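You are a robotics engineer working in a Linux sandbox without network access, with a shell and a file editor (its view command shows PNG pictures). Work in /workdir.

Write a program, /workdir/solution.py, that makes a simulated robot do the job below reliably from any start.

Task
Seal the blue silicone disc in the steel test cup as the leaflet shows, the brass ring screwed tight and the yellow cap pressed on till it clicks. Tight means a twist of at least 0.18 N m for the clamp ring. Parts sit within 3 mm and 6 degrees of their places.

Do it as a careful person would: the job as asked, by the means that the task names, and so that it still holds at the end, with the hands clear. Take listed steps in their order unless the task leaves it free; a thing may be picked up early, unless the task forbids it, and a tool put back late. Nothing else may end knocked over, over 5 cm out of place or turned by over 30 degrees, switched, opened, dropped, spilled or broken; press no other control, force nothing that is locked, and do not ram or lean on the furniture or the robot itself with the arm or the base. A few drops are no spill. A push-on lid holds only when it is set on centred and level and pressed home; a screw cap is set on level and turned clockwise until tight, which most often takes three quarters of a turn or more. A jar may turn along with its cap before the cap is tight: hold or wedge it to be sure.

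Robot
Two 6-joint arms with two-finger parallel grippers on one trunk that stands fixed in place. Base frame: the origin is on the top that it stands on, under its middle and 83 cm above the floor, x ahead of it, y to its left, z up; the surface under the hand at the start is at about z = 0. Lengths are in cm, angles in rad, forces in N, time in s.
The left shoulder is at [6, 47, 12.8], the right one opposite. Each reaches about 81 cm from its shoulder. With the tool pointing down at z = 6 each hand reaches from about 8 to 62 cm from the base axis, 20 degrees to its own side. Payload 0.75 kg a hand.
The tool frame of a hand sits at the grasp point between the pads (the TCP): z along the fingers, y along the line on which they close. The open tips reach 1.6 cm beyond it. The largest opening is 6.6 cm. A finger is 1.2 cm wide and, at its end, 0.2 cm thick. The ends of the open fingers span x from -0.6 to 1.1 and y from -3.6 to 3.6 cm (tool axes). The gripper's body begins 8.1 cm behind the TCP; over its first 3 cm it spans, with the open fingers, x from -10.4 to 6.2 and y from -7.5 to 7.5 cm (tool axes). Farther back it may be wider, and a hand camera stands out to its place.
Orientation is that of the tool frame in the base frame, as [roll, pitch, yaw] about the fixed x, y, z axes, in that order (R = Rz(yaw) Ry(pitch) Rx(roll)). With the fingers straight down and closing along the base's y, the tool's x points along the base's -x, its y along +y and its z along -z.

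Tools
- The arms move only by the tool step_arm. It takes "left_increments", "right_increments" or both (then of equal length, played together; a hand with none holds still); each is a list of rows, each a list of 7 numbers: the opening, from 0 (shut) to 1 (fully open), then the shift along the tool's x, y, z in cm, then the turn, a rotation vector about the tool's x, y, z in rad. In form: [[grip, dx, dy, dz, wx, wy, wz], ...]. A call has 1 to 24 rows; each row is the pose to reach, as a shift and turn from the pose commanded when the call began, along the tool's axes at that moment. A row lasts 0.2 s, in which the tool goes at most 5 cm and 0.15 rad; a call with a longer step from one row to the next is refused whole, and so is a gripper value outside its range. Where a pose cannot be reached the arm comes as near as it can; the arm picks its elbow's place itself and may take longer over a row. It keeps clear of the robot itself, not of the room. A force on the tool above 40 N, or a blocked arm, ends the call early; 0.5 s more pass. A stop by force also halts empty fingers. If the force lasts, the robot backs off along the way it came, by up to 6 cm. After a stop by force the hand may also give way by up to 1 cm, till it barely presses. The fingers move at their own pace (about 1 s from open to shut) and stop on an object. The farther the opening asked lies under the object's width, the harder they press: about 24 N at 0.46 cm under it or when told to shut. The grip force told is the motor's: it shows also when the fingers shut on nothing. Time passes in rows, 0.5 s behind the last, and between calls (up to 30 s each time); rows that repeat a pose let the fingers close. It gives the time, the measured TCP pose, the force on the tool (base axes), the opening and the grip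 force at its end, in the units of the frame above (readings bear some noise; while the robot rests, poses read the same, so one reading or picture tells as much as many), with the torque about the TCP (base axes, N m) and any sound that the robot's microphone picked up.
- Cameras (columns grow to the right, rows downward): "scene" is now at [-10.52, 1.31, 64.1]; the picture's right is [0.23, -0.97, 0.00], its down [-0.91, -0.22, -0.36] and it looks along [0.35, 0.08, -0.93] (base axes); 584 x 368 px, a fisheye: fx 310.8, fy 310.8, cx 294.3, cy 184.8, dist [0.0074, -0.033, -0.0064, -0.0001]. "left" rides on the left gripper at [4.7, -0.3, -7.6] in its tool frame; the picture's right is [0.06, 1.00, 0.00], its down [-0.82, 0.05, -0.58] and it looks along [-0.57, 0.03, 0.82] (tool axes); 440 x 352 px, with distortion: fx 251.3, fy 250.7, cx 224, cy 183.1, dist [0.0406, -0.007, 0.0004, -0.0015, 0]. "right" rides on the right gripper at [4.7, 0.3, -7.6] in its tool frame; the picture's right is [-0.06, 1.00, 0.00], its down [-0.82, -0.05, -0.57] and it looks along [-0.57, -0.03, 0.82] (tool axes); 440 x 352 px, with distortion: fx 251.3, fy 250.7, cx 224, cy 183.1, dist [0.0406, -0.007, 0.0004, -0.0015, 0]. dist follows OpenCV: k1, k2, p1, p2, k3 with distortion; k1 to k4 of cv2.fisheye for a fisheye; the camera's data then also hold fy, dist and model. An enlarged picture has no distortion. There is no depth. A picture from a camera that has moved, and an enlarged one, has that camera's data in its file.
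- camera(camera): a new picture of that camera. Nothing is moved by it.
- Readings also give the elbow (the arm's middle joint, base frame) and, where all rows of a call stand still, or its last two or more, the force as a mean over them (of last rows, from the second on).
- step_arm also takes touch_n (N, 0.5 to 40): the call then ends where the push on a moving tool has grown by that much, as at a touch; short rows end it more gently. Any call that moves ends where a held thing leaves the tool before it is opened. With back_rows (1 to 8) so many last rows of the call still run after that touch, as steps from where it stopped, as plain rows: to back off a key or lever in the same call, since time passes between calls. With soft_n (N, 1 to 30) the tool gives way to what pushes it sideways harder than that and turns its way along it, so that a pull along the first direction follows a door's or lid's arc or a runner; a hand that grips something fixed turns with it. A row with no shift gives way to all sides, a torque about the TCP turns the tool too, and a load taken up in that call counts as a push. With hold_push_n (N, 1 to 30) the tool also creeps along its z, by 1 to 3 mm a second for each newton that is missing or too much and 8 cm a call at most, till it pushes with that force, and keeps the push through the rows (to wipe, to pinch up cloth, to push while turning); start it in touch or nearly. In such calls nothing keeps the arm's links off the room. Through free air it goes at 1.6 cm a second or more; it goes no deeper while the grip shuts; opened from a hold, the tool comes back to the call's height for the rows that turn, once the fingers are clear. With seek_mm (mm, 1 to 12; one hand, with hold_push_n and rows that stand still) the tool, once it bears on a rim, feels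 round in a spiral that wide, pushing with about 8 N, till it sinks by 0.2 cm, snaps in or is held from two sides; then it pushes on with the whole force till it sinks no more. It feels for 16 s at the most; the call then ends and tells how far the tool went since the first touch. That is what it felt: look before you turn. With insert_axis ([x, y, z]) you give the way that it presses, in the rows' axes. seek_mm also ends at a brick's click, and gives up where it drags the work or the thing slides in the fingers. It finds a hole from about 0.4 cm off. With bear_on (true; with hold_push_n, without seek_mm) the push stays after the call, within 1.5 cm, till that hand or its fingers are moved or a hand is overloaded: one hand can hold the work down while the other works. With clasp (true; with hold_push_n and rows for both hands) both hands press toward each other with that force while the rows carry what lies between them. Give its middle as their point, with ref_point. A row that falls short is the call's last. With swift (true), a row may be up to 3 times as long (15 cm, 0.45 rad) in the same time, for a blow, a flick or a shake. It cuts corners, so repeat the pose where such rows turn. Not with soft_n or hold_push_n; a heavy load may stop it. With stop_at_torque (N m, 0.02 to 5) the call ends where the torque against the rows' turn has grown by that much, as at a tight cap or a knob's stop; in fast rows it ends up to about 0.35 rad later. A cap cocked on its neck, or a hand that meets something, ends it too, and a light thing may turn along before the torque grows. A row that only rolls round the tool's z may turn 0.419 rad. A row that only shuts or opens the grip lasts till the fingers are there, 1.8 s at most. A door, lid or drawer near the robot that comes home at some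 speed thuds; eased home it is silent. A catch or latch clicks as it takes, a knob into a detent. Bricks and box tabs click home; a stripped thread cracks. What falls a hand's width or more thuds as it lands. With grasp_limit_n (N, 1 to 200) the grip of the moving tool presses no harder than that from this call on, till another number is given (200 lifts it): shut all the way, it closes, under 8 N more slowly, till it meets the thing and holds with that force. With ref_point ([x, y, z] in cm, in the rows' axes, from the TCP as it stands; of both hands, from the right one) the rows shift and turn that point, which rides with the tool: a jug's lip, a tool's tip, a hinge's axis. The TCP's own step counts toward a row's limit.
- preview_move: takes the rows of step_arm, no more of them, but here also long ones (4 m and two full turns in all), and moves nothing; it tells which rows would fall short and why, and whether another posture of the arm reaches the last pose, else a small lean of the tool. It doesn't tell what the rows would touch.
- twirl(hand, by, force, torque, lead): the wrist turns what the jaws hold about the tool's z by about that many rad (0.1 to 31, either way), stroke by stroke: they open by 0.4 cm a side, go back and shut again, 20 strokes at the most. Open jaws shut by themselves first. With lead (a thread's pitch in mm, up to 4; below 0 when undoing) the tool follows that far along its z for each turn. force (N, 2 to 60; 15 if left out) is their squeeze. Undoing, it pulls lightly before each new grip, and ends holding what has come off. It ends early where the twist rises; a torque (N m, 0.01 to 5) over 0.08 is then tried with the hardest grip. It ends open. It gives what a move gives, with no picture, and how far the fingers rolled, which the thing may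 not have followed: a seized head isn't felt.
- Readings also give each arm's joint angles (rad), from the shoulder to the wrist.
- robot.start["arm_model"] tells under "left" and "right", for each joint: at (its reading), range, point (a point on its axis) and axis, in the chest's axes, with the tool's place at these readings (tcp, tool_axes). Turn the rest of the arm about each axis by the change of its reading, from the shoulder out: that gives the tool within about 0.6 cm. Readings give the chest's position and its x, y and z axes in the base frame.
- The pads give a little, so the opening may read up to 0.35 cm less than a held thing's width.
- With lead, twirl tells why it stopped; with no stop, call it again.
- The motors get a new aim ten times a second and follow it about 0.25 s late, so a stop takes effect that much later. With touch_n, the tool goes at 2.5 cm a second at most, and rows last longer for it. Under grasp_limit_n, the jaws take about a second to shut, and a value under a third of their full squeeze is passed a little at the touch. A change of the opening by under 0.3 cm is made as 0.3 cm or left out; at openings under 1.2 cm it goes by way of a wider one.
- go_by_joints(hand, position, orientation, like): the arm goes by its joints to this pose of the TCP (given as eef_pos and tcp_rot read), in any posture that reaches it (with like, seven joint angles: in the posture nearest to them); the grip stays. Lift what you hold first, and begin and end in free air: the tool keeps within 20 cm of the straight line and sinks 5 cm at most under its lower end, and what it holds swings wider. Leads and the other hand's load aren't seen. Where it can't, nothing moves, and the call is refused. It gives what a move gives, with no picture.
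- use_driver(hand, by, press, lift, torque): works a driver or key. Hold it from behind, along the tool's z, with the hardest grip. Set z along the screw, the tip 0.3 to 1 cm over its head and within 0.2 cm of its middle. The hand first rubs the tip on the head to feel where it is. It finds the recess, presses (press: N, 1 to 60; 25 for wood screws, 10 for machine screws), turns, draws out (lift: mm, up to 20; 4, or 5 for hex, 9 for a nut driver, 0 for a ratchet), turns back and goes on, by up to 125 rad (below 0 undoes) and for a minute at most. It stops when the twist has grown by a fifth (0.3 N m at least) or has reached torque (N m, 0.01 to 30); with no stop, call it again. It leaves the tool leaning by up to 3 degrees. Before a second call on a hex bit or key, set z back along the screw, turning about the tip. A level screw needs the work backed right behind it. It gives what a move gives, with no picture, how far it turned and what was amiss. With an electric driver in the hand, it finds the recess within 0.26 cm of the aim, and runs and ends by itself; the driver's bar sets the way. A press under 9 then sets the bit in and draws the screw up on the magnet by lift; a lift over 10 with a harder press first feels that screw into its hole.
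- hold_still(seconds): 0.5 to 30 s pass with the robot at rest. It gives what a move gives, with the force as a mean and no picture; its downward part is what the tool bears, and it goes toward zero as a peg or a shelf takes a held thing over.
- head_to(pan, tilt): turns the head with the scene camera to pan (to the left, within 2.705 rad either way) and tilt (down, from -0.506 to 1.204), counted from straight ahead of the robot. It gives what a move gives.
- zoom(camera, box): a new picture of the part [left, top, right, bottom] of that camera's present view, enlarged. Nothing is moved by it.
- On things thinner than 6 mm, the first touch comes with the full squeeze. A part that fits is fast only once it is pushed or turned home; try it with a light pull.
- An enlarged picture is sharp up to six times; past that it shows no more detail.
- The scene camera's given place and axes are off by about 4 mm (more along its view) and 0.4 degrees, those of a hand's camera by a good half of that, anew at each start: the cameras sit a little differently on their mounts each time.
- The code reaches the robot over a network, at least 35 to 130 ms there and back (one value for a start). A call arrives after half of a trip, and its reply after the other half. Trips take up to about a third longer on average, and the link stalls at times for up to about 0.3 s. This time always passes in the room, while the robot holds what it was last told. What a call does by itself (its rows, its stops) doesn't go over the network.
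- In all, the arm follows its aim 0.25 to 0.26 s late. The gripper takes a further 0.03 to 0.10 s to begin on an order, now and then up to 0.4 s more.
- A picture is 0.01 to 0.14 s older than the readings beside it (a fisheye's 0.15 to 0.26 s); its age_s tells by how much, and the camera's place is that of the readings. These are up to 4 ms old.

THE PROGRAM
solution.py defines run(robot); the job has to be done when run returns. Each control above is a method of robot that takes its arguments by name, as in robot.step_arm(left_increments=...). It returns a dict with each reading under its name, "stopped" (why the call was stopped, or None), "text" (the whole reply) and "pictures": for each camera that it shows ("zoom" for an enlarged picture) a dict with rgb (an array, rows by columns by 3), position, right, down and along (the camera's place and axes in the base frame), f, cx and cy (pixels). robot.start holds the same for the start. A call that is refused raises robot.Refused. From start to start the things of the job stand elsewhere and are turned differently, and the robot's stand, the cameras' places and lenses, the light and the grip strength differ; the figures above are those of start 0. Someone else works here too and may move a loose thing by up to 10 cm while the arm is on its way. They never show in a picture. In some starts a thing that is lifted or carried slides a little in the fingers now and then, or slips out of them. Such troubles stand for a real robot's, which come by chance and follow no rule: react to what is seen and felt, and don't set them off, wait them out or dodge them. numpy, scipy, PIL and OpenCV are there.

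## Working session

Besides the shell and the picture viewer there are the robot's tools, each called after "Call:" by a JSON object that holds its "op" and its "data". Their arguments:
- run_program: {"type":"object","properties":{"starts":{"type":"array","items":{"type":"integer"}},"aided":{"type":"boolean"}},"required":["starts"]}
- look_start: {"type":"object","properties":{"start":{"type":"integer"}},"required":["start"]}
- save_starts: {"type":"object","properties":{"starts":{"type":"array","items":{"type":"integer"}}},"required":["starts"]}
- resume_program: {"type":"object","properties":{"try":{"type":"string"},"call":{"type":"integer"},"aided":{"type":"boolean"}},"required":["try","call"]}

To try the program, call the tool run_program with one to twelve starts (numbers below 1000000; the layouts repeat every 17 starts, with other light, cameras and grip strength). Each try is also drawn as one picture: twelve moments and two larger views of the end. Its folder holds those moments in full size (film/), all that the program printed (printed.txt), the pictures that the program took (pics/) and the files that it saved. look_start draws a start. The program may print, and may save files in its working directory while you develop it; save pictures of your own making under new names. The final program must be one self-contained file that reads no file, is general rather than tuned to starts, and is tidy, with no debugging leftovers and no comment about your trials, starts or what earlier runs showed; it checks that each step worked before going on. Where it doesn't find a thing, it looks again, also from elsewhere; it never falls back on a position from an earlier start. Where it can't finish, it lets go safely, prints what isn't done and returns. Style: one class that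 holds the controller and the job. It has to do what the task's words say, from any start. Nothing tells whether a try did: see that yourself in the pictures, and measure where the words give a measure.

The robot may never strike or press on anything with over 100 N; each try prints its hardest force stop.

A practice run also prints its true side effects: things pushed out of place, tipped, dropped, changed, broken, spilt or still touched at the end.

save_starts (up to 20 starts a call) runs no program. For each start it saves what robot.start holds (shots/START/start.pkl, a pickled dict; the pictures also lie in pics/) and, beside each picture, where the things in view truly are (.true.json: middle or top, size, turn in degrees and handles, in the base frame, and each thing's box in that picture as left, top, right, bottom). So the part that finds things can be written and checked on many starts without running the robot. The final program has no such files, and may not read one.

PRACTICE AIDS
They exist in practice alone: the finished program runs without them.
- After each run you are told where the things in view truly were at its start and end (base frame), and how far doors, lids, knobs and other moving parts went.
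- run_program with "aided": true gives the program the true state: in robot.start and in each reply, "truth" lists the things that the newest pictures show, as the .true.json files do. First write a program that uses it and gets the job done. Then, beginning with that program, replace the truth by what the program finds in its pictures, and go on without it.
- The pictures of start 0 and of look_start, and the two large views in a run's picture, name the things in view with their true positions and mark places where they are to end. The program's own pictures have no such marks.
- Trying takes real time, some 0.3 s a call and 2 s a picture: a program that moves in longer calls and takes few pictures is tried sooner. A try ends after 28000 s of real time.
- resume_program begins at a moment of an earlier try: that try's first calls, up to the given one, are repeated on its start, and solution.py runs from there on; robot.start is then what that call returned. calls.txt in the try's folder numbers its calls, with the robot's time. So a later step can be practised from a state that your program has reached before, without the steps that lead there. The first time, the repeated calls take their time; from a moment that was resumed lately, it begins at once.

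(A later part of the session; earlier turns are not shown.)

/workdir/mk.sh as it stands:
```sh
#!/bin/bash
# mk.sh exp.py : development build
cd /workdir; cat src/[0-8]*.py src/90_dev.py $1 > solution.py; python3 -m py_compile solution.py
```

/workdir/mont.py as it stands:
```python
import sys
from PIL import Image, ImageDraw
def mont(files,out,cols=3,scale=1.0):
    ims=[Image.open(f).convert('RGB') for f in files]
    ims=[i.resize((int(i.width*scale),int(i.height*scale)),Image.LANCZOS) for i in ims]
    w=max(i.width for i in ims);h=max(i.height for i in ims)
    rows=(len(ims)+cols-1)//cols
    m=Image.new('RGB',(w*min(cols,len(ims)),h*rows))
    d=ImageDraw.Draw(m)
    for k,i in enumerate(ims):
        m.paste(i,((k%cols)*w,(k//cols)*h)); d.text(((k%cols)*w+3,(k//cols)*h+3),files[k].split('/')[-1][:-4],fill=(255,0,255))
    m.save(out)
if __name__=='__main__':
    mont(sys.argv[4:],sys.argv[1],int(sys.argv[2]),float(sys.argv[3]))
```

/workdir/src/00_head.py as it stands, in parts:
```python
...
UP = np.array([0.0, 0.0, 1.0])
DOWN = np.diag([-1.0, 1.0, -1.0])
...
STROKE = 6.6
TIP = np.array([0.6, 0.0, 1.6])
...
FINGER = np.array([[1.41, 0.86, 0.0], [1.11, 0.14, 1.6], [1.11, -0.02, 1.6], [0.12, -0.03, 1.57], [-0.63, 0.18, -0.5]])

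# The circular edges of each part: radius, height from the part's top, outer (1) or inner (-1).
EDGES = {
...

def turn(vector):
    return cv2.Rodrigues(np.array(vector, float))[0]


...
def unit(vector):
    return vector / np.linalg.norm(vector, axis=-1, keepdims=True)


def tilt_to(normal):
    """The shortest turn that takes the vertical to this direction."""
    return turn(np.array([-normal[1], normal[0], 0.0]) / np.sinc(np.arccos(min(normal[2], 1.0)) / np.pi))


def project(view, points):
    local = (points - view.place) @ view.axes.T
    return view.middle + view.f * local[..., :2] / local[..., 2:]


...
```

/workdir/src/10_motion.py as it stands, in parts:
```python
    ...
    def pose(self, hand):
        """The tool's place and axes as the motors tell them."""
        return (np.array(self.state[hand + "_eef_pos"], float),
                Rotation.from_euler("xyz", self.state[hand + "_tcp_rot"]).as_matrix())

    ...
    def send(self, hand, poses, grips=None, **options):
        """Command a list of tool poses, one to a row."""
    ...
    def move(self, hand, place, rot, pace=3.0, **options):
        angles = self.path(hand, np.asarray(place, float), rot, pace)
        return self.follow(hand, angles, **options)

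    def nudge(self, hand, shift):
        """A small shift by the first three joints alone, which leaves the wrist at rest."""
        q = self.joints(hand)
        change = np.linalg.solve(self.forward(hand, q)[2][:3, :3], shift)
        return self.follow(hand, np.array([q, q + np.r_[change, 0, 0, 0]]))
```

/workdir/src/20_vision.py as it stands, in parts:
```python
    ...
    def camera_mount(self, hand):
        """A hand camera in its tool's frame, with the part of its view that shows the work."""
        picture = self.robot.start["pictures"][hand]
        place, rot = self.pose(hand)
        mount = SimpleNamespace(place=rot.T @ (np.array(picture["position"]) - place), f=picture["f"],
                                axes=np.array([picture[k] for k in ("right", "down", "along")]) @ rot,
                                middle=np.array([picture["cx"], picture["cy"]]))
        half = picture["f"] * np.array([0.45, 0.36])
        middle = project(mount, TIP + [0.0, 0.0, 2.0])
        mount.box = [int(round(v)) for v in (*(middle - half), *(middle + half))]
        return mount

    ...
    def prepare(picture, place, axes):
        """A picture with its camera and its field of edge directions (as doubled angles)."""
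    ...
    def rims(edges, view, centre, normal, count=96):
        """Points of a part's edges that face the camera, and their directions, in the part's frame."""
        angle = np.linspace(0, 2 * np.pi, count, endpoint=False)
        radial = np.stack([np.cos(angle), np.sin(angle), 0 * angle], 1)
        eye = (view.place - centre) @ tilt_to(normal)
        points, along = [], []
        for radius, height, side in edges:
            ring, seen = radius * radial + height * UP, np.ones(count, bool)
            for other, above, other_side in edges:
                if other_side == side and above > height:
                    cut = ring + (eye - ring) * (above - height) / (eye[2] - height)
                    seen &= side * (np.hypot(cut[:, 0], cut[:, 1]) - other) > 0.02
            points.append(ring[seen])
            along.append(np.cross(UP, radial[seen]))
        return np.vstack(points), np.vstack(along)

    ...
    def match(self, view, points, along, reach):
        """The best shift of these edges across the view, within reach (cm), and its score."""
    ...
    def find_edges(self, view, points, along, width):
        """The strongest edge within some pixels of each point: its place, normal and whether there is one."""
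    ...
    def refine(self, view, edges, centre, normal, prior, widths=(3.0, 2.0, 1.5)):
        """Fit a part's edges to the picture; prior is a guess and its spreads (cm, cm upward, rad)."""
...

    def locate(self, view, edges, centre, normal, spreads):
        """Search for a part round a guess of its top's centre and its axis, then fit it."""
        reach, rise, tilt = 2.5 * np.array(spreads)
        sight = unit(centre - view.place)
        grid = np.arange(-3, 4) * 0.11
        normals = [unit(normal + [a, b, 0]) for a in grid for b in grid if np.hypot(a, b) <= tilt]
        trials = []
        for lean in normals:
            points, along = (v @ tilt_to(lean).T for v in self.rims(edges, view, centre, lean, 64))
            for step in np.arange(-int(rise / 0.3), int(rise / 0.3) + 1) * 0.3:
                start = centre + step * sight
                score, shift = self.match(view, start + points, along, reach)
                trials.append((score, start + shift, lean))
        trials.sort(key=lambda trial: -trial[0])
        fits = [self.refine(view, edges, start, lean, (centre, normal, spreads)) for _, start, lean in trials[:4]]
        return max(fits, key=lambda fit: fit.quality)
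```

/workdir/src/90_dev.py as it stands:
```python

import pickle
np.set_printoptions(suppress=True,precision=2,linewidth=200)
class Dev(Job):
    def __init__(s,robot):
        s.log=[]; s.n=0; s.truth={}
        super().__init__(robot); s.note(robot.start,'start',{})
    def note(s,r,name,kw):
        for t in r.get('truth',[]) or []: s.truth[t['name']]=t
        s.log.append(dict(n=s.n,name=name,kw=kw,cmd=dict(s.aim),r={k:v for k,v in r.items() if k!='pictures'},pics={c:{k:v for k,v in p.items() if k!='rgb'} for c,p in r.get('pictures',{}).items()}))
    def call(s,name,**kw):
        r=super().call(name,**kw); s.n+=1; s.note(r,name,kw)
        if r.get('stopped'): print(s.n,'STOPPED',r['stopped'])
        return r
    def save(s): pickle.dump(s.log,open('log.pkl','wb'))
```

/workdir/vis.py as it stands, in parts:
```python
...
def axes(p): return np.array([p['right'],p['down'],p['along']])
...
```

View /workdir/pics/a.png

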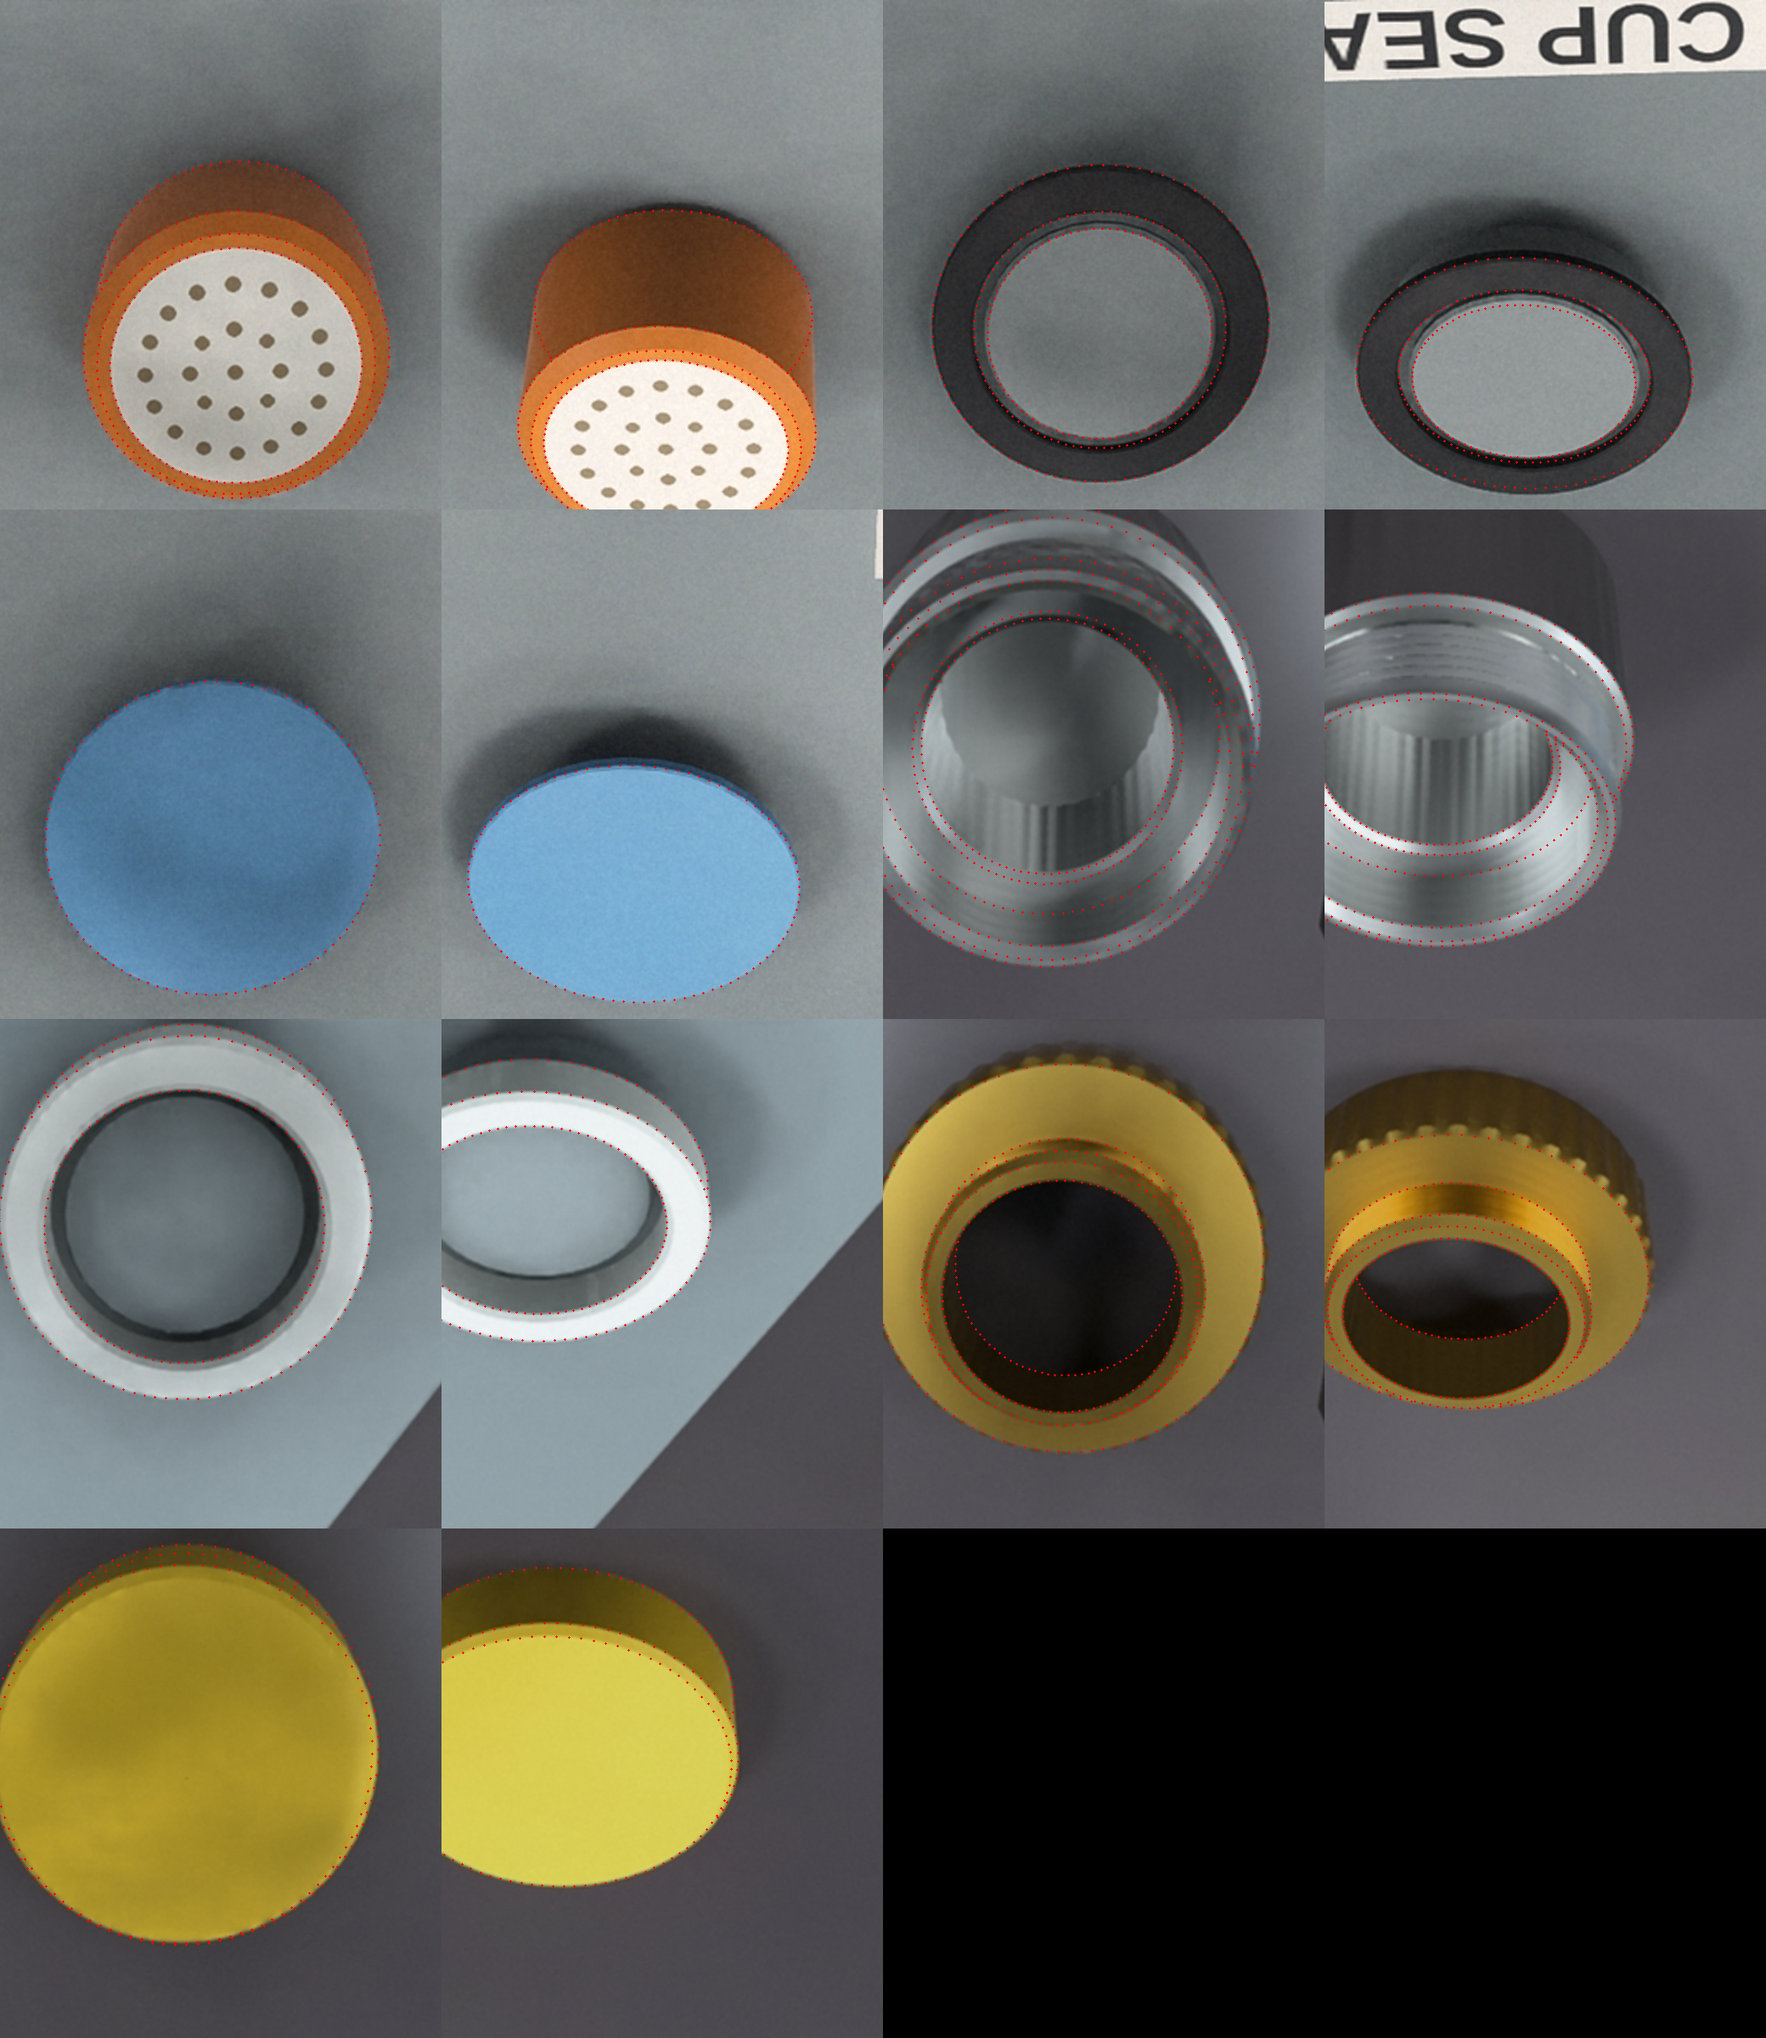

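```bash
cd /workdir && python - <<'EOF'
s=open('src/00_head.py').read()
a=s.index("# The circular edges"); b=s.index("def turn(vector)")
s=s[:a]+'''# The circular edges of each part: radius, height from the part's top, and the side that they are on:
# outer (1) or inner (-1), doubled for an edge that shows only where it is the part's outline.
EDGES = {
    "cup": [(2.36, 0, 1), (2.26, 0, -1), (2.145, -0.155, -1), (2.6, -1.39, 1), (2.7, -1.51, 1),
            (2.145, -1.1, -1), (1.69, -1.1, -1), (1.6, -1.215, -1)],
    "capsule": [(1.22, 0, 1), (1.35, 0, 1), (1.5, -0.18, 1), (1.5, -1.9, 1)],
    "gasket": [(2.1, 0, 2), (1.59, 0, -2), (2.1, -0.2, 1)],
    "disc": [(2.1, 0, 1)],
    "slip ring": [(2.1, -0.07, 1), (1.585, -0.07, -1), (2.1, -0.63, 1)],
    "clamp ring": [(1.63, 0, -1), (1.85, 0, 1), (1.945, -0.146, 1), (1.945, -0.8, 1), (2.8, -0.8, 1)],
    "cap": [(2.2, 0, 1), (2.3, -0.13, 1), (2.3, -1.19, 1)],
}
# Width and height; how far under its top the fingertips take it, and how hard (N).
PARTS = {name: SimpleNamespace(width=w, height=h, depth=d, force=f) for name, (w, h, d, f) in {
    "cup": (5.4, 4.4, 2.2, 15.0),
    "capsule": (3.0, 2.0, 0.75, 6.0),
    "gasket": (4.2, 0.2, 0.32, 3.0),
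    "disc": (4.2, 0.2, 0.32, 3.0),
    "slip ring": (4.2, 0.7, 0.45, 6.0),
    "clamp ring": (5.8, 2.3, 1.8, 15.0),
    "cap": (4.6, 1.2, 0.7, 8.0),
}.items()}


'''+s[b:]
open('src/00_head.py','w').write(s)
s=open('src/20_vision.py').read()
s=s.replace('''            for other, above, other_side in edges:
                if other_side == side and above > height:''','''            if abs(side) > 1:
                seen = side * (radial @ eye - radius) < 0
            for other, above, other_side in edges:
                if other_side * side > 0 and above > height:''')
a=s.index("    def locate(")
s=s[:a]+'''    def locate(self, view, edges, centre, normal, spreads):
        """Search for a part round a guess of its top's centre and its axis, then fit it."""
        reach, rise, tilt = 2.5 * np.array(spreads)
        sight = unit(centre - view.place)
        grid = np.arange(-2, 3) * max(tilt / 2.3, 0.05)
        trials = []
        for lean in (unit(normal + [a, b, 0]) for a in grid for b in grid if np.hypot(a, b) <= tilt):
            points, along = (v @ tilt_to(lean).T for v in self.rims(edges, view, centre, lean, 64))
            for step in np.arange(-int(rise / 0.25), int(rise / 0.25) + 1) * 0.25:
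                start = centre + step * sight
                score, shift = self.match(view, start + points, along, reach)
                trials.append((score, start + shift, lean))
        trials.sort(key=lambda trial: -trial[0])
        fits = [self.refine(view, edges, start, lean, (centre, normal, spreads))
                for _, start, lean in trials[:3 + len(trials) // 25]]
        return max(fits, key=lambda fit: fit.quality)

    def tool(self, hand):
        """The tool's place and its true axes, as far as they are known."""
        place, rot = self.pose(hand)
        return place, self.lean[hand] @ rot

    def look(self, hand):
        """An enlarged picture of what lies at and beyond a hand's fingertips."""
        mount = self.mount[hand]
        picture = self.call("zoom", camera=hand, box=mount.box)["pictures"]["zoom"]
        view = self.prepare(picture, None, None)
        self.anchor(hand, view)
        return view

    def anchor(self, hand, view):
        place, rot = self.tool(hand)
        view.place, view.axes = place + rot @ self.mount[hand].place, self.mount[hand].axes @ rot.T

    def fingers(self, hand, opening):
        """The outlines of both fingers in the base frame."""
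        place, rot = self.tool(hand)
        return [place + (FINGER + [0, opening / 2, 0]) * [1, side, 1] @ rot.T for side in (-1, 1)]

    def calibrate(self, hand, view):
        """Correct the camera's place on the hand by where it sees the empty fingers."""
        share = np.linspace(0.1, 0.9, 16)[:, None]
        lines = [(f[k], f[k + 1] - f[k]) for f in self.fingers(hand, STROKE * self.grip[hand]) for k in (0, 2, 3)]
        points = np.vstack([start + share * way for start, way in lines])
        along = np.vstack([unit(way) + 0 * share for _, way in lines])
        sights = np.arange(-0.45, 0.5, 0.15)[:, None] * view.axes[2]
        _, shift = max(((score, sight + shift) for sight in sights
                        for score, shift in [self.match(view, points + sight, along, 0.6)]), key=lambda t: t[0])
        for width in (3.0, 2.0):
            spots, normals, found, seen = self.find_edges(view, points + shift, along, width)
            fit = least_squares(lambda s: np.r_[((project(view, points + s) - spots) * normals).sum(1)[found], s],
                                shift, loss="cauchy", f_scale=0.5)
            shift = fit.x
        quality = np.sum(np.abs(fit.fun[:-3]) < 0.7) / max(seen.sum(), 50)
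        if quality > max(0.7, self.mount[hand].quality):
            self.mount[hand].quality = quality
            self.mount[hand].place = self.mount[hand].place - self.tool(hand)[1].T @ shift
            self.anchor(hand, view)
        return quality, shift

    def hide_fingers(self, hand, view):
        for finger in self.fingers(hand, self.state[hand + "_opening"]):
            pixels = project(view, finger)
            far = [end + 20 * (end - start) for start, end in (pixels[[4, 4]] - [pixels[4] - pixels[3], [0, 0]], pixels[[1, 0]])]
            outline = np.rint(np.vstack([pixels[1:], far])).astype(np.int32)
            cv2.fillPoly(view.free, [outline], 0)
            cv2.polylines(view.free, [outline], True, 0, 9)

    @staticmethod
    def hide_part(view, name, centre, normal):
        angle = np.linspace(0, 2 * np.pi, 48)
        points = np.vstack([np.c_[r * np.cos(angle), r * np.sin(angle), z + 0 * angle] for r, z, _ in EDGES[name]]
                           + [np.c_[np.cos(angle), np.sin(angle), 0 * angle] * PARTS[name].width / 2 - PARTS[name].height * UP])
        outline = cv2.convexHull(np.rint(project(view, centre + points @ tilt_to(normal).T)).astype(np.int32))
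        cv2.fillPoly(view.free, [outline], 0)
        cv2.polylines(view.free, [outline], True, 0, 5)

    def level(self, hand, view, fit):
        """Correct the tool's lean by a part that is known to lie level."""
        change = tilt_to(fit.normal).T
        place = self.pose(hand)[0]
        self.lean[hand] = change @ self.lean[hand]
        fit.centre, fit.normal = place + change @ (fit.centre - place), UP
        self.anchor(hand, view)

'''
s=s.replace('''middle=np.array([picture["cx"], picture["cy"]]))
        half''','''middle=np.array([picture["cx"], picture["cy"]]), quality=0.0)
        half''')
s=s.replace('''far = [end + 20 * (end - start) for start, end in (pixels[[4, 4]] - [pixels[4] - pixels[3], [0, 0]], pixels[[1, 0]])]''','''far = [pixels[end] + 9 * (pixels[end] - pixels[start]) for start, end in ((3, 4), (1, 0))]''')
open('src/20_vision.py','w').write(s)
EOF
cat > src/30_skills.py <<'EOF'
    # ---------------------------------------------------------------- skills

    def tip(self, hand):
        place, rot = self.tool(hand)
        return place + rot @ TIP

    def go(self, hand, tip, rot=DOWN, pace=3.0, **options):
        """Take the fingertips to a place, with the tool's true axes as given."""
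        return self.move(hand, tip - rot @ TIP, self.lean[hand].T @ rot, pace, **options)

    def settle(self, hand, tip, sideways, upward, tries=6):
        """Nudge the fingertips till the readings put them at a place."""
        for _ in range(tries):
            miss = tip - self.tip(hand)
            if np.hypot(*miss[:2]) < sideways and abs(miss[2]) < upward:
                return True
            self.nudge(hand, miss)
        return False

    def jaws(self, hand, opening, force=200.0, rows=3):
        self.send(hand, [self.aim[hand]] * rows, [float(np.clip(opening / STROKE, 0, 1))] * rows, grasp_limit_n=force)

    def see(self, hand, name, centre, normal, spreads, edges=None):
        view = self.look(hand)
        if self.held[hand] is None and self.mount[hand].quality < 0.95:
            print("  calibrate", self.calibrate(hand, view))
        self.hide_fingers(hand, view)
        fit = self.locate(view, edges or EDGES[name], centre, normal, spreads)
        self.show(view, name, fit, hand)
        return view, fit

    def pick(self, hand, name, guess):
        part = PARTS[name]
        self.grip[hand] = min((part.width + 1.2) / STROKE, 1.0)
        self.go(hand, guess + 4.0 * UP)
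        view, fit = self.see(hand, name, guess, UP, (0.7, 0.4, 0.015))
        self.go(hand, fit.centre + 0.8 * UP, pace=1.5)
        view, fit = self.see(hand, name, fit.centre, UP, (0.2, 0.15, 0.015))
        self.go(hand, fit.centre - part.depth * UP, pace=0.7)
        for _ in range(4):
            self.settle(hand, fit.centre - part.depth * UP, 0.12, 0.06)
            view, fit = self.see(hand, name, fit.centre, UP, (0.15, 0.1, 0.015))
            miss = fit.centre - part.depth * UP - self.tip(hand)
            if np.hypot(*miss[:2]) < 0.15 and abs(miss[2]) < 0.08:
                break
        self.jaws(hand, 0.0, part.force, 8)
        print("  shut", self.state[hand + "_opening"], self.state[hand + "_finger_force"])
        place, rot = self.tool(hand)
        self.held[hand] = SimpleNamespace(name=name, centre=rot.T @ (fit.centre - place) * [1, 0, 1], normal=rot.T @ fit.normal)
        self.see_held(hand)
        self.go(hand, self.tip(hand) + 3.0 * UP, pace=1.0)
        self.see_held(hand)

    def see_held(self, hand, spreads=(0.1, 0.1, 0.04)):
        held = self.held[hand]
        place, rot = self.tool(hand)
        view, fit = self.see(hand, held.name, place + rot @ held.centre, rot @ held.normal, spreads)
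        held.centre, held.normal = rot.T @ (fit.centre - place), rot.T @ fit.normal
        return view, fit

    def insert(self, hand, cup):
        name = self.held[hand].name
        part = PARTS[name]
        edges = EDGES["cup"][:5]
        high = cup[2] + part.height + 1.5
        self.go(hand, np.r_[self.tip(hand)[:2], high])
        self.go(hand, np.r_[cup[:2], high])
        for gap in (max(part.height - part.depth, 0) + 0.5, 0.15, 0.15, 0.15, 0.15, 0.15):
            view, held = self.see_held(hand)
            self.hide_part(view, name, held.centre, held.normal)
            fit = self.locate(view, edges, cup, UP, (0.15, 0.06, 0.008))
            self.show(view, "cup", fit, hand)
            cup = fit.centre
            miss = np.r_[(cup - held.centre)[:2], cup[2] + gap - self.tip(hand)[2]]
            print("  miss", miss)
            if gap < 0.2 and np.hypot(*miss[:2]) < 0.06 and abs(miss[2]) < 0.12:
                break
            goal = self.tip(hand) + miss
            if abs(miss[2]) > 0.3:
                self.go(hand, goal, pace=0.7)
            self.settle(hand, goal, 0.05, 0.1)
        self.jaws(hand, part.width + 0.7, part.force, 5)
        self.held[hand] = None
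        self.go(hand, cup + 3.0 * UP, pace=1.5)
        return self.see(hand, "cup", cup, UP, (0.2, 0.1, 0.01), edges)[1].centre

EOF
cat >> src/90_dev.py <<'EOF'
    def show(s,view,name,fit,hand):
        p,R=s.tool(hand)
        print(s.n,f'{s.state["time"]:.0f}s',name,'in tool-TIP',R.T@(fit.centre-p)-TIP,'tilt',np.degrees(fit.normal[:2]),'q %.2f seen %.2f'%(fit.quality,fit.seen),'at',fit.centre)
        im=np.clip(view.rgb,0,255).astype(np.uint8); im[view.free==0]=im[view.free==0]*0.8+[0,30,0]
        P,_=s.rims(EDGES[name],view,fit.centre,fit.normal,48)
        for u,w in project(view,fit.centre+P@tilt_to(fit.normal).T): cv2.circle(im,(int(round(u)),int(round(w))),0,(255,0,0),-1)
        cv2.imwrite(f'v{s.n:03d}_{name[:4]}.jpg',im[...,::-1],[1,90])
EOF
cat > p1.py <<'EOF'
def run(robot):
    j=Dev(robot)
    j.call('head_to',pan=0,tilt=1.2)
    j.move('right',[22,-36,25],DOWN); j.move('left',[22,34,25],DOWN)
    T=j.call('camera',camera='scene')['truth']
    top=lambda n,k=0:[np.r_[t['centre'][:2],t['foot_top_z'][1]] for t in T if t['name']==n][k]
    h='left'; cup=top('test cup')
    j.go(h,cup+8*UP); j.go(h,cup+4*UP)
    v,f=j.see(h,'cup',cup,UP,(.8,.4,.05)); j.level(h,v,f)
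    j.go(h,f.centre+3*UP)
    v,f=j.see(h,'cup',f.centre,UP,(.3,.2,.015)); j.level(h,v,f); off=f.centre-cup; cup=f.centre
    for name,g in(('capsule',top('desiccant capsule')),('gasket',top('flat gasket')),('disc',top('silicone disc')),('gasket',top('flat gasket',1))):
        j.go(h,np.r_[g[:2],8]); j.pick(h,name,g+off); cup=j.insert(h,cup)
    j.save()
EOF
./mk.sh p1.py
```

```text
(no output)
```

Call:
{"op": "run_program", "data": {"starts": [13], "aided": true}}

```text
start 13: the program ran to its end; ended at 336 s after 219 calls; force stops 0; side effects: none; picture: runs/014_start13/film.png
truly, at the start (base frame, cm): test cup middle [20.8, 0.0, 2.2], turned 59.0 degrees; desiccant capsule middle [31.0, 20.4, 1.8], turned -94.0 degrees; flat gasket middle [23.5, 21.0, 1.7], turned -94.0 degrees; silicone disc middle [23.0, 13.0, 1.7], turned -94.0 degrees; flat gasket middle [30.4, 12.4, 1.7], turned -94.0 degrees; slip ring middle [23.5, -14.0, 2.0], turned -95.0 degrees; clamp ring middle [28.9, -32.0, 1.2], turned -61.0 degrees; dust cap middle [9.1, -29.7, 0.6], turned -138.0 degrees; parts board middle [26.1, -18.3, 0.9], turned -95.0 degrees; parts board middle [26.2, 16.7, 0.9], turned -94.0 degrees; table sign middle [54.0, 28.0, 5.5], turned -174.0 degrees; sealed pad case middle [32.2, -42.5, 1.6], turned -86.0 degrees; sealed button tin middle [23.5, -42.5, 1.7], turned -97.0 degrees; parts board middle [27.0, -42.5, 0.4], turned -90.0 degrees; leaflet middle [70.4, -8.0, 13.3], turned -103.0 degrees
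truly, at the end (base frame, cm): test cup middle [21.4, 1.6, 2.2], turned 70.0 degrees; desiccant capsule middle [21.4, 1.7, 2.0], turned -88.0 degrees; flat gasket middle [24.0, 21.4, 1.7], turned -74.0 degrees; silicone disc middle [21.4, 1.5, 3.4], turned -96.0 degrees; flat gasket middle [30.3, 12.5, 1.7], turned -95.0 degrees; slip ring middle [23.5, -14.0, 2.0], turned -95.0 degrees; clamp ring middle [28.9, -32.0, 1.2], turned -61.0 degrees; dust cap middle [9.1, -29.7, 0.6], turned -138.0 degrees; parts board middle [26.2, 16.8, 0.9], turned -94.0 degrees; parts board middle [26.1, -18.3, 0.9], turned -95.0 degrees; sealed button tin middle [23.5, -42.5, 1.7], turned -97.0 degrees; parts board middle [27.0, -42.5, 0.4], turned -90.0 degrees; sealed pad case middle [32.2, -42.5, 1.6], turned -86.0 degrees; sixth island drawer middle [8.2, -16.0, -17.1], slid to 0.0 (shut 0.0, open 36.0); table sign middle [54.0, 28.0, 5.5], turned -174.0 degrees
truly, parts that move: sixth island drawer slides from 0 (shut) to 360 (open) mm: 0 at the start, 0 to 0 on the way, 0 at the end
P [-0.12  0.06  0.17] tilt [-0.01 -0.09] q 0.90 seen 0.53 at [20.31  0.4   4.29]
  miss [ 0.02  0.02 -0.02]
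153 238s cup in tool-TIP [-0.13 -0.07  3.07] tilt [-0.01 -0.12] q 0.92 seen 1.00 at [20.27  0.41  4.24]
156 243s gasket in tool-TIP [-0.42  0.09  3.77] tilt [-0.35  0.  ] q 1.00 seen 1.00 at [30.03 12.05  1.63]
158 246s gasket in tool-TIP [-0.05  0.25  0.75] tilt [-0.55 -0.09] q 0.98 seen 1.00 at [30.03 12.05  1.63]
166 258s gasket in tool-TIP [-0.12 -0.23 -0.31] tilt [-0.48 -0.18] q 0.89 seen 1.00 at [30.03 12.05  1.67]
168 260s gasket in tool-TIP [ 0.04  0.06 -0.29] tilt [-0.47 -0.28] q 0.83 seen 1.00 at [30.01 12.03  1.67]
  shut 4.17 4.2
170 263s gasket in tool-TIP [ 0.11  0.01 -0.26] tilt [-0.65  0.16] q 0.90 seen 0.84 at [29.88 12.    1.65]
171 STOPPED stopped in row 5 (left hand): the held thing left the tool; the commanded pose is now the measured one
172 265s gasket in tool-TIP [ 0.38 -0.05 -0.16] tilt [-0.52  0.09] q 0.19 seen 0.74 at [29.51 12.08  4.27]
175 270s gasket in tool-TIP [ 0.49 -0.24 -0.14] tilt [-1.05  0.02] q 0.35 seen 0.68 at [19.75  0.36  6.16]
175 270s cup in tool-TIP [ 0.26 -0.46  1.78] tilt [-0.08  0.06] q 0.18 seen 0.46 at [19.98  0.15  4.23]
  miss [ 0.23 -0.21 -1.29]
182 281s gasket in tool-TIP [ 0.77  0.   -0.12] tilt [-1.74  0.84] q 0.38 seen 0.70 at [19.72  0.37  4.75]
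182 281s cup in tool-TIP [0.2  0.04 0.36] tilt [-0.07 -0.04] q 0.90 seen 0.32 at [20.29  0.4   4.27]
  miss [ 0.57  0.03 -0.21]
189 291s gasket in tool-TIP [ 0.81 -0.02 -0.18] tilt [-2.14  0.95] q 0.34 seen 0.67 at [20.11  0.3   4.61]
189 291s cup in tool-TIP [0.63 0.05 0.14] tilt [-0.18 -0.09] q 0.94 seen 0.46 at [20.29  0.37  4.29]
  miss [0.18 0.07 0.  ]
196 301s gasket in tool-TIP [ 0.97  0.14 -0.33] tilt [-1.03  0.85] q 0.53 seen 0.71 at [20.05  0.34  4.93]
196 301s cup in tool-TIP [0.75 0.16 0.31] tilt [-0.21  0.03] q 0.93 seen 0.41 at [20.28  0.34  4.3 ]
  miss [ 0.23  0.   -0.17]
203 311s gasket in tool-TIP [ 1.1  -0.03 -0.56] tilt [-0.49  0.77] q 0.52 seen 0.72 at [20.11  0.37  4.89]
203 311s cup in tool-TIP [ 0.89 -0.03  0.04] tilt [-0.24 -0.07] q 0.93 seen 0.41 at [20.32  0.36  4.29]
  miss [ 0.21 -0.01  0.11]
210 322s gasket in tool-TIP [ 1.26 -0.09 -0.64] tilt [0.62 0.25] q 0.62 seen 0.74 at [20.11  0.34  4.9 ]
210 322s cup in tool-TIP [ 1.06 -0.08 -0.01] tilt [-0.22 -0.03] q 0.90 seen 0.37 at [20.32  0.35  4.27]
  miss [0.21 0.   0.16]
219 336s cup in tool-TIP [-0.2   0.5   2.76] tilt [-0.4  -0.16] q 0.25 seen 1.00 at [20.64  0.88  4.51]
```

```bash
cd /workdir && head -75 runs/014*/printed.txt | cut -c1-170; ls runs/014*/; python mont.py pics/a.png 6 0.7 $(ls runs/014*/v*.jpg | head -42)
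```

```text
  calibrate (np.float64(1.0), array([ 0.2 ,  0.01, -0.18]))
7 17s cup in tool-TIP [ 0.45 -0.7   4.08] tilt [-0.32  1.55] q 0.87 seen 1.00 at [20.22 -0.7   4.25]
9 20s cup in tool-TIP [-0.06  0.13  3.07] tilt [0.15 0.16] q 0.88 seen 1.00 at [20.17 -0.53  4.27]
12 26s capsule in tool-TIP [-0.08  0.3   4.24] tilt [-0.89 -0.25] q 0.78 seen 1.00 at [30.7  20.03  2.6 ]
14 28s capsule in tool-TIP [0.06 0.01 0.84] tilt [-0.86 -0.27] q 0.79 seen 1.00 at [30.7  20.05  2.59]
19 36s capsule in tool-TIP [ 0.01  0.01 -0.81] tilt [-0.86 -0.34] q 0.85 seen 1.00 at [30.68 20.05  2.63]
  shut 2.89 6.3
21 39s capsule in tool-TIP [-0.01  0.01 -0.81] tilt [-0.97 -0.45] q 0.84 seen 0.81 at [30.68 19.96  2.7 ]
23 42s capsule in tool-TIP [-0.02  0.01 -0.81] tilt [-1.45 -0.43] q 0.80 seen 0.81 at [30.7  20.06  5.63]
26 48s capsule in tool-TIP [-0.02  0.01 -0.81] tilt [-2.14 -0.76] q 0.83 seen 0.81 at [20.27 -0.34  8.92]
26 48s cup in tool-TIP [ 0.12 -0.2   3.84] tilt [-0.03 -0.05] q 0.91 seen 0.73 at [20.18 -0.51  4.27]
  miss [-0.1  -0.17 -2.1 ]
34 60s capsule in tool-TIP [-0.01  0.01 -0.81] tilt [-1.86 -0.29] q 0.83 seen 0.81 at [20.13 -0.34  6.62]
34 60s cup in tool-TIP [-0.06 -0.14  1.54] tilt [ 0.01 -0.03] q 0.92 seen 0.64 at [20.19 -0.49  4.27]
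  miss [ 0.06 -0.16 -1.39]
37 65s capsule in tool-TIP [-0.01  0.01 -0.83] tilt [-1.28 -0.41] q 0.83 seen 0.81 at [20.2  -0.47  5.29]
37 65s cup in tool-TIP [ 0.   -0.01  0.22] tilt [ 0.05 -0.  ] q 0.96 seen 0.72 at [20.19 -0.48  4.24]
  miss [-0.01 -0.01 -0.07]
40 69s cup in tool-TIP [-0.01 -0.06  2.83] tilt [-0.12 -0.01] q 0.92 seen 0.98 at [20.17 -0.49  4.28]
43 75s gasket in tool-TIP [-0.19 -0.06  3.83] tilt [-0.44 -0.05] q 1.00 seen 1.00 at [23.09 20.5   1.64]
45 77s gasket in tool-TIP [ 0.06 -0.02  0.72] tilt [-0.54 -0.1 ] q 0.93 seen 1.00 at [23.08 20.52  1.64]
50 84s gasket in tool-TIP [ 0.01 -0.06 -0.3 ] tilt [-0.48 -0.27] q 0.86 seen 1.00 at [23.06 20.53  1.66]
  shut 4.17 2.6
52 88s gasket in tool-TIP [ 0.04  0.01 -0.27] tilt [-0.92 -0.09] q 0.87 seen 0.84 at [23.08 20.6   1.65]
53 STOPPED stopped in row 4 (left hand): the held thing left the tool; the commanded pose is now the measured one
54 90s gasket in tool-TIP [ 0.25 -0.03 -0.22] tilt [-1.12 -0.03] q 0.22 seen 0.73 at [22.89 20.65  3.9 ]
57 96s gasket in tool-TIP [ 0.39 -0.06 -0.17] tilt [-1.9  -0.62] q 0.29 seen 0.66 at [19.74 -0.55  5.79]
57 96s cup in tool-TIP [-0.02 -0.02  1.36] tilt [-0.17  0.03] q 0.94 seen 0.30 at [20.15 -0.5   4.27]
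  miss [ 0.42  0.05 -0.86]
65 108s gasket in tool-TIP [ 0.67 -0.11 -0.35] tilt [-0.82  0.14] q 0.52 seen 0.70 at [19.97 -0.51  4.9 ]
65 108s cup in tool-TIP [ 0.43 -0.1   0.27] tilt [-0.23 -0.04] q 0.93 seen 0.40 at [20.2  -0.51  4.28]
  miss [ 0.23  0.   -0.12]
72 118s gasket in tool-TIP [ 0.96  0.01 -0.52] tilt [-1.65  0.12] q 0.69 seen 0.67 at [19.97 -0.53  4.89]
72 118s cup in tool-TIP [0.71 0.03 0.09] tilt [-0.18 -0.06] q 0.88 seen 0.40 at [20.22 -0.52  4.27]
  miss [0.24 0.   0.07]
75 122s gasket in tool-TIP [ 1.23 -0.07 -0.7 ] tilt [-1.91 -0.33] q 0.76 seen 0.69 at [19.91 -0.59  5.12]
75 122s cup in tool-TIP [0.92 0.01 0.14] tilt [-0.1  0.1] q 0.87 seen 0.29 at [20.21 -0.52  4.28]
  miss [0.3  0.07 0.02]
82 132s gasket in tool-TIP [ 1.54  0.01 -0.68] tilt [ 0.35 -0.73] q 0.66 seen 0.74 at [19.99 -0.5   5.13]
82 132s cup in tool-TIP [ 1.3  -0.01  0.16] tilt [-0.2  -0.11] q 0.85 seen 0.26 at [20.22 -0.54  4.29]
  miss [ 0.23 -0.05  0.01]
89 143s gasket in tool-TIP [ 1.73  0.14 -0.53] tilt [ 1.11 -0.13] q 0.74 seen 0.78 at [20.04 -0.54  4.98]
89 143s cup in tool-TIP [1.56 0.17 0.14] tilt [-0.19  0.  ] q 0.85 seen 0.28 at [20.2  -0.55  4.31]
  miss [ 0.16 -0.01  0.03]
98 157s cup in tool-TIP [-0.11  0.5   3.02] tilt [0.04 0.  ] q 0.19 seen 1.00 at [20.16 -0.02  4.29]
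101 162s disc in tool-TIP [-0.16 -0.28  3.78] tilt [-0.01 -0.03] q 0.99 seen 1.00 at [22.47 12.51  1.63]
103 164s disc in tool-TIP [0.06 0.2  0.79] tilt [-0.45  0.28] q 0.83 seen 1.00 at [22.44 12.54  1.63]
107 170s disc in tool-TIP [-0.06 -0.1  -0.29] tilt [-0.48  0.11] q 0.78 seen 1.00 at [22.44 12.51  1.64]
  shut 4.15 2.5
109 173s disc in tool-TIP [-0.13  0.02 -0.26] tilt [-0.77  0.08] q 0.91 seen 0.77 at [22.43 12.68  1.66]
111 176s disc in tool-TIP [-0.12  0.01 -0.25] tilt [-1.52 -0.14] q 0.91 seen 0.77 at [22.37 12.59  4.69]
114 181s disc in tool-TIP [-0.11  0.01 -0.27] tilt [-2.2  -0.28] q 0.91 seen 0.78 at [20.16  0.14  6.13]
114 181s cup in tool-TIP [-0.24  0.25  1.58] tilt [-0.11 -0.13] q 0.94 seen 0.52 at [20.28  0.38  4.28]
  miss [ 0.12  0.25 -1.08]
122 193s disc in tool-TIP [-0.1   0.01 -0.27] tilt [-2.16  0.48] q 0.84 seen 0.78 at [20.29  0.49  4.95]
122 193s cup in tool-TIP [-0.11 -0.09  0.4 ] tilt [-0.03 -0.01] q 0.90 seen 0.53 at [20.3   0.38  4.27]
  miss [ 0.01 -0.11 -0.25]
129 204s disc in tool-TIP [-0.1   0.01 -0.27] tilt [-2.38  1.54] q 0.81 seen 0.78 at [20.38  0.13  4.82]
129 204s cup in tool-TIP [-0.01  0.24  0.24] tilt [ 0.   -0.04] q 0.91 seen 0.54 at [20.3   0.35  4.3 ]
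  miss [-0.08  0.22 -0.1 ]
136 214s disc in tool-TIP [-0.1   0.01 -0.28] tilt [-2.45  1.95] q 0.87 seen 0.78 at [20.36  0.35  4.65]
136 214s cup in tool-TIP [-0.04  0.05  0.1 ] tilt [-0.06 -0.1 ] q 0.92 seen 0.55 at [20.3   0.38  4.28]
  miss [-0.05  0.03  0.05]
143 224s disc in tool-TIP [-0.1   0.01 -0.28] tilt [-2.32  3.16] q 0.85 seen 0.78 at [20.29  0.24  4.82]
143 224s cup in tool-TIP [-0.09  0.16  0.22] tilt [ 0.06 -0.06] q 0.93 seen 0.53 at [20.29  0.37  4.31]
  miss [ 0.    0.13 -0.08]
150 234s disc in tool-TIP [-0.1   0.01 -0.28] tilt [-2.38  3.67] q 0.91 seen 0.78 at [20.28  0.38  4.75]
150 234s cup in tool-TIP [-0.12  0.06  0.17] tilt [-0.01 -0.09] q 0.90 seen 0.53 at [20.31  0.4   4.29]
  miss [ 0.02  0.02 -0.02]
153 238s cup in tool-TIP [-0.13 -0.07  3.07] tilt [-0.01 -0.12] q 0.92 seen 1.00 at [20.27  0.41  4.24]
156 243s gasket in tool-TIP [-0.42  0.09  3.77] tilt [-0.35  0.  ] q 1.00 seen 1.00 at [30.03 12.05  1.63]
158 246s gasket in tool-TIP [-0.05  0.25  0.75] tilt [-0.55 -0.09] q 0.98 seen 1.00 at [30.03 12.05  1.63]
166 258s gasket in tool-TIP [-0.12 -0.23 -0.31] tilt [-0.48 -0.18] q 0.89 seen 1.00 at [30.03 12.05  1.67]
168 260s gasket in tool-TIP [ 0.04  0.06 -0.29] tilt [-0.47 -0.28] q 0.83 seen 1.00 at [30.01 12.03  1.67]
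  shut 4.17 4.2
calls.txt
film
film.png
log.pkl
pics
printed.txt
solution.py
v007_cup.jpg
v009_cup.jpg
v012_caps.jpg
v014_caps.jpg
v019_caps.jpg
v021_caps.jpg
v023_caps.jpg
v026_caps.jpg
v026_cup.jpg
v034_caps.jpg
v034_cup.jpg
v037_caps.jpg
v037_cup.jpg
v040_cup.jpg
v043_gask.jpg
v045_gask.jpg
v050_gask.jpg
v052_gask.jpg
v054_gask.jpg
v057_cup.jpg
v057_gask.jpg
v065_cup.jpg
v065_gask.jpg
v072_cup.jpg
v072_gask.jpg
v075_cup.jpg
v075_gask.jpg
v082_cup.jpg
v082_gask.jpg
v089_cup.jpg
v089_gask.jpg
v098_cup.jpg
v101_disc.jpg
v103_disc.jpg
v107_disc.jpg
v109_disc.jpg
v111_disc.jpg
v114_cup.jpg
v114_disc.jpg
v122_cup.jpg
v122_disc.jpg
v129_cup.jpg
v129_disc.jpg
v136_cup.jpg
v136_disc.jpg
v143_cup.jpg
v143_disc.jpg
v150_cup.jpg
v150_disc.jpg
v153_cup.jpg
v156_gask.jpg
v158_gask.jpg
v166_gask.jpg
v168_gask.jpg
v170_gask.jpg
v172_gask.jpg
v175_cup.jpg
v175_gask.jpg
v182_cup.jpg
v182_gask.jpg
v189_cup.jpg
v189_gask.jpg
v196_cup.jpg
v196_gask.jpg
v203_cup.jpg
v203_gask.jpg
v210_cup.jpg
v210_gask.jpg
v219_cup.jpg
```

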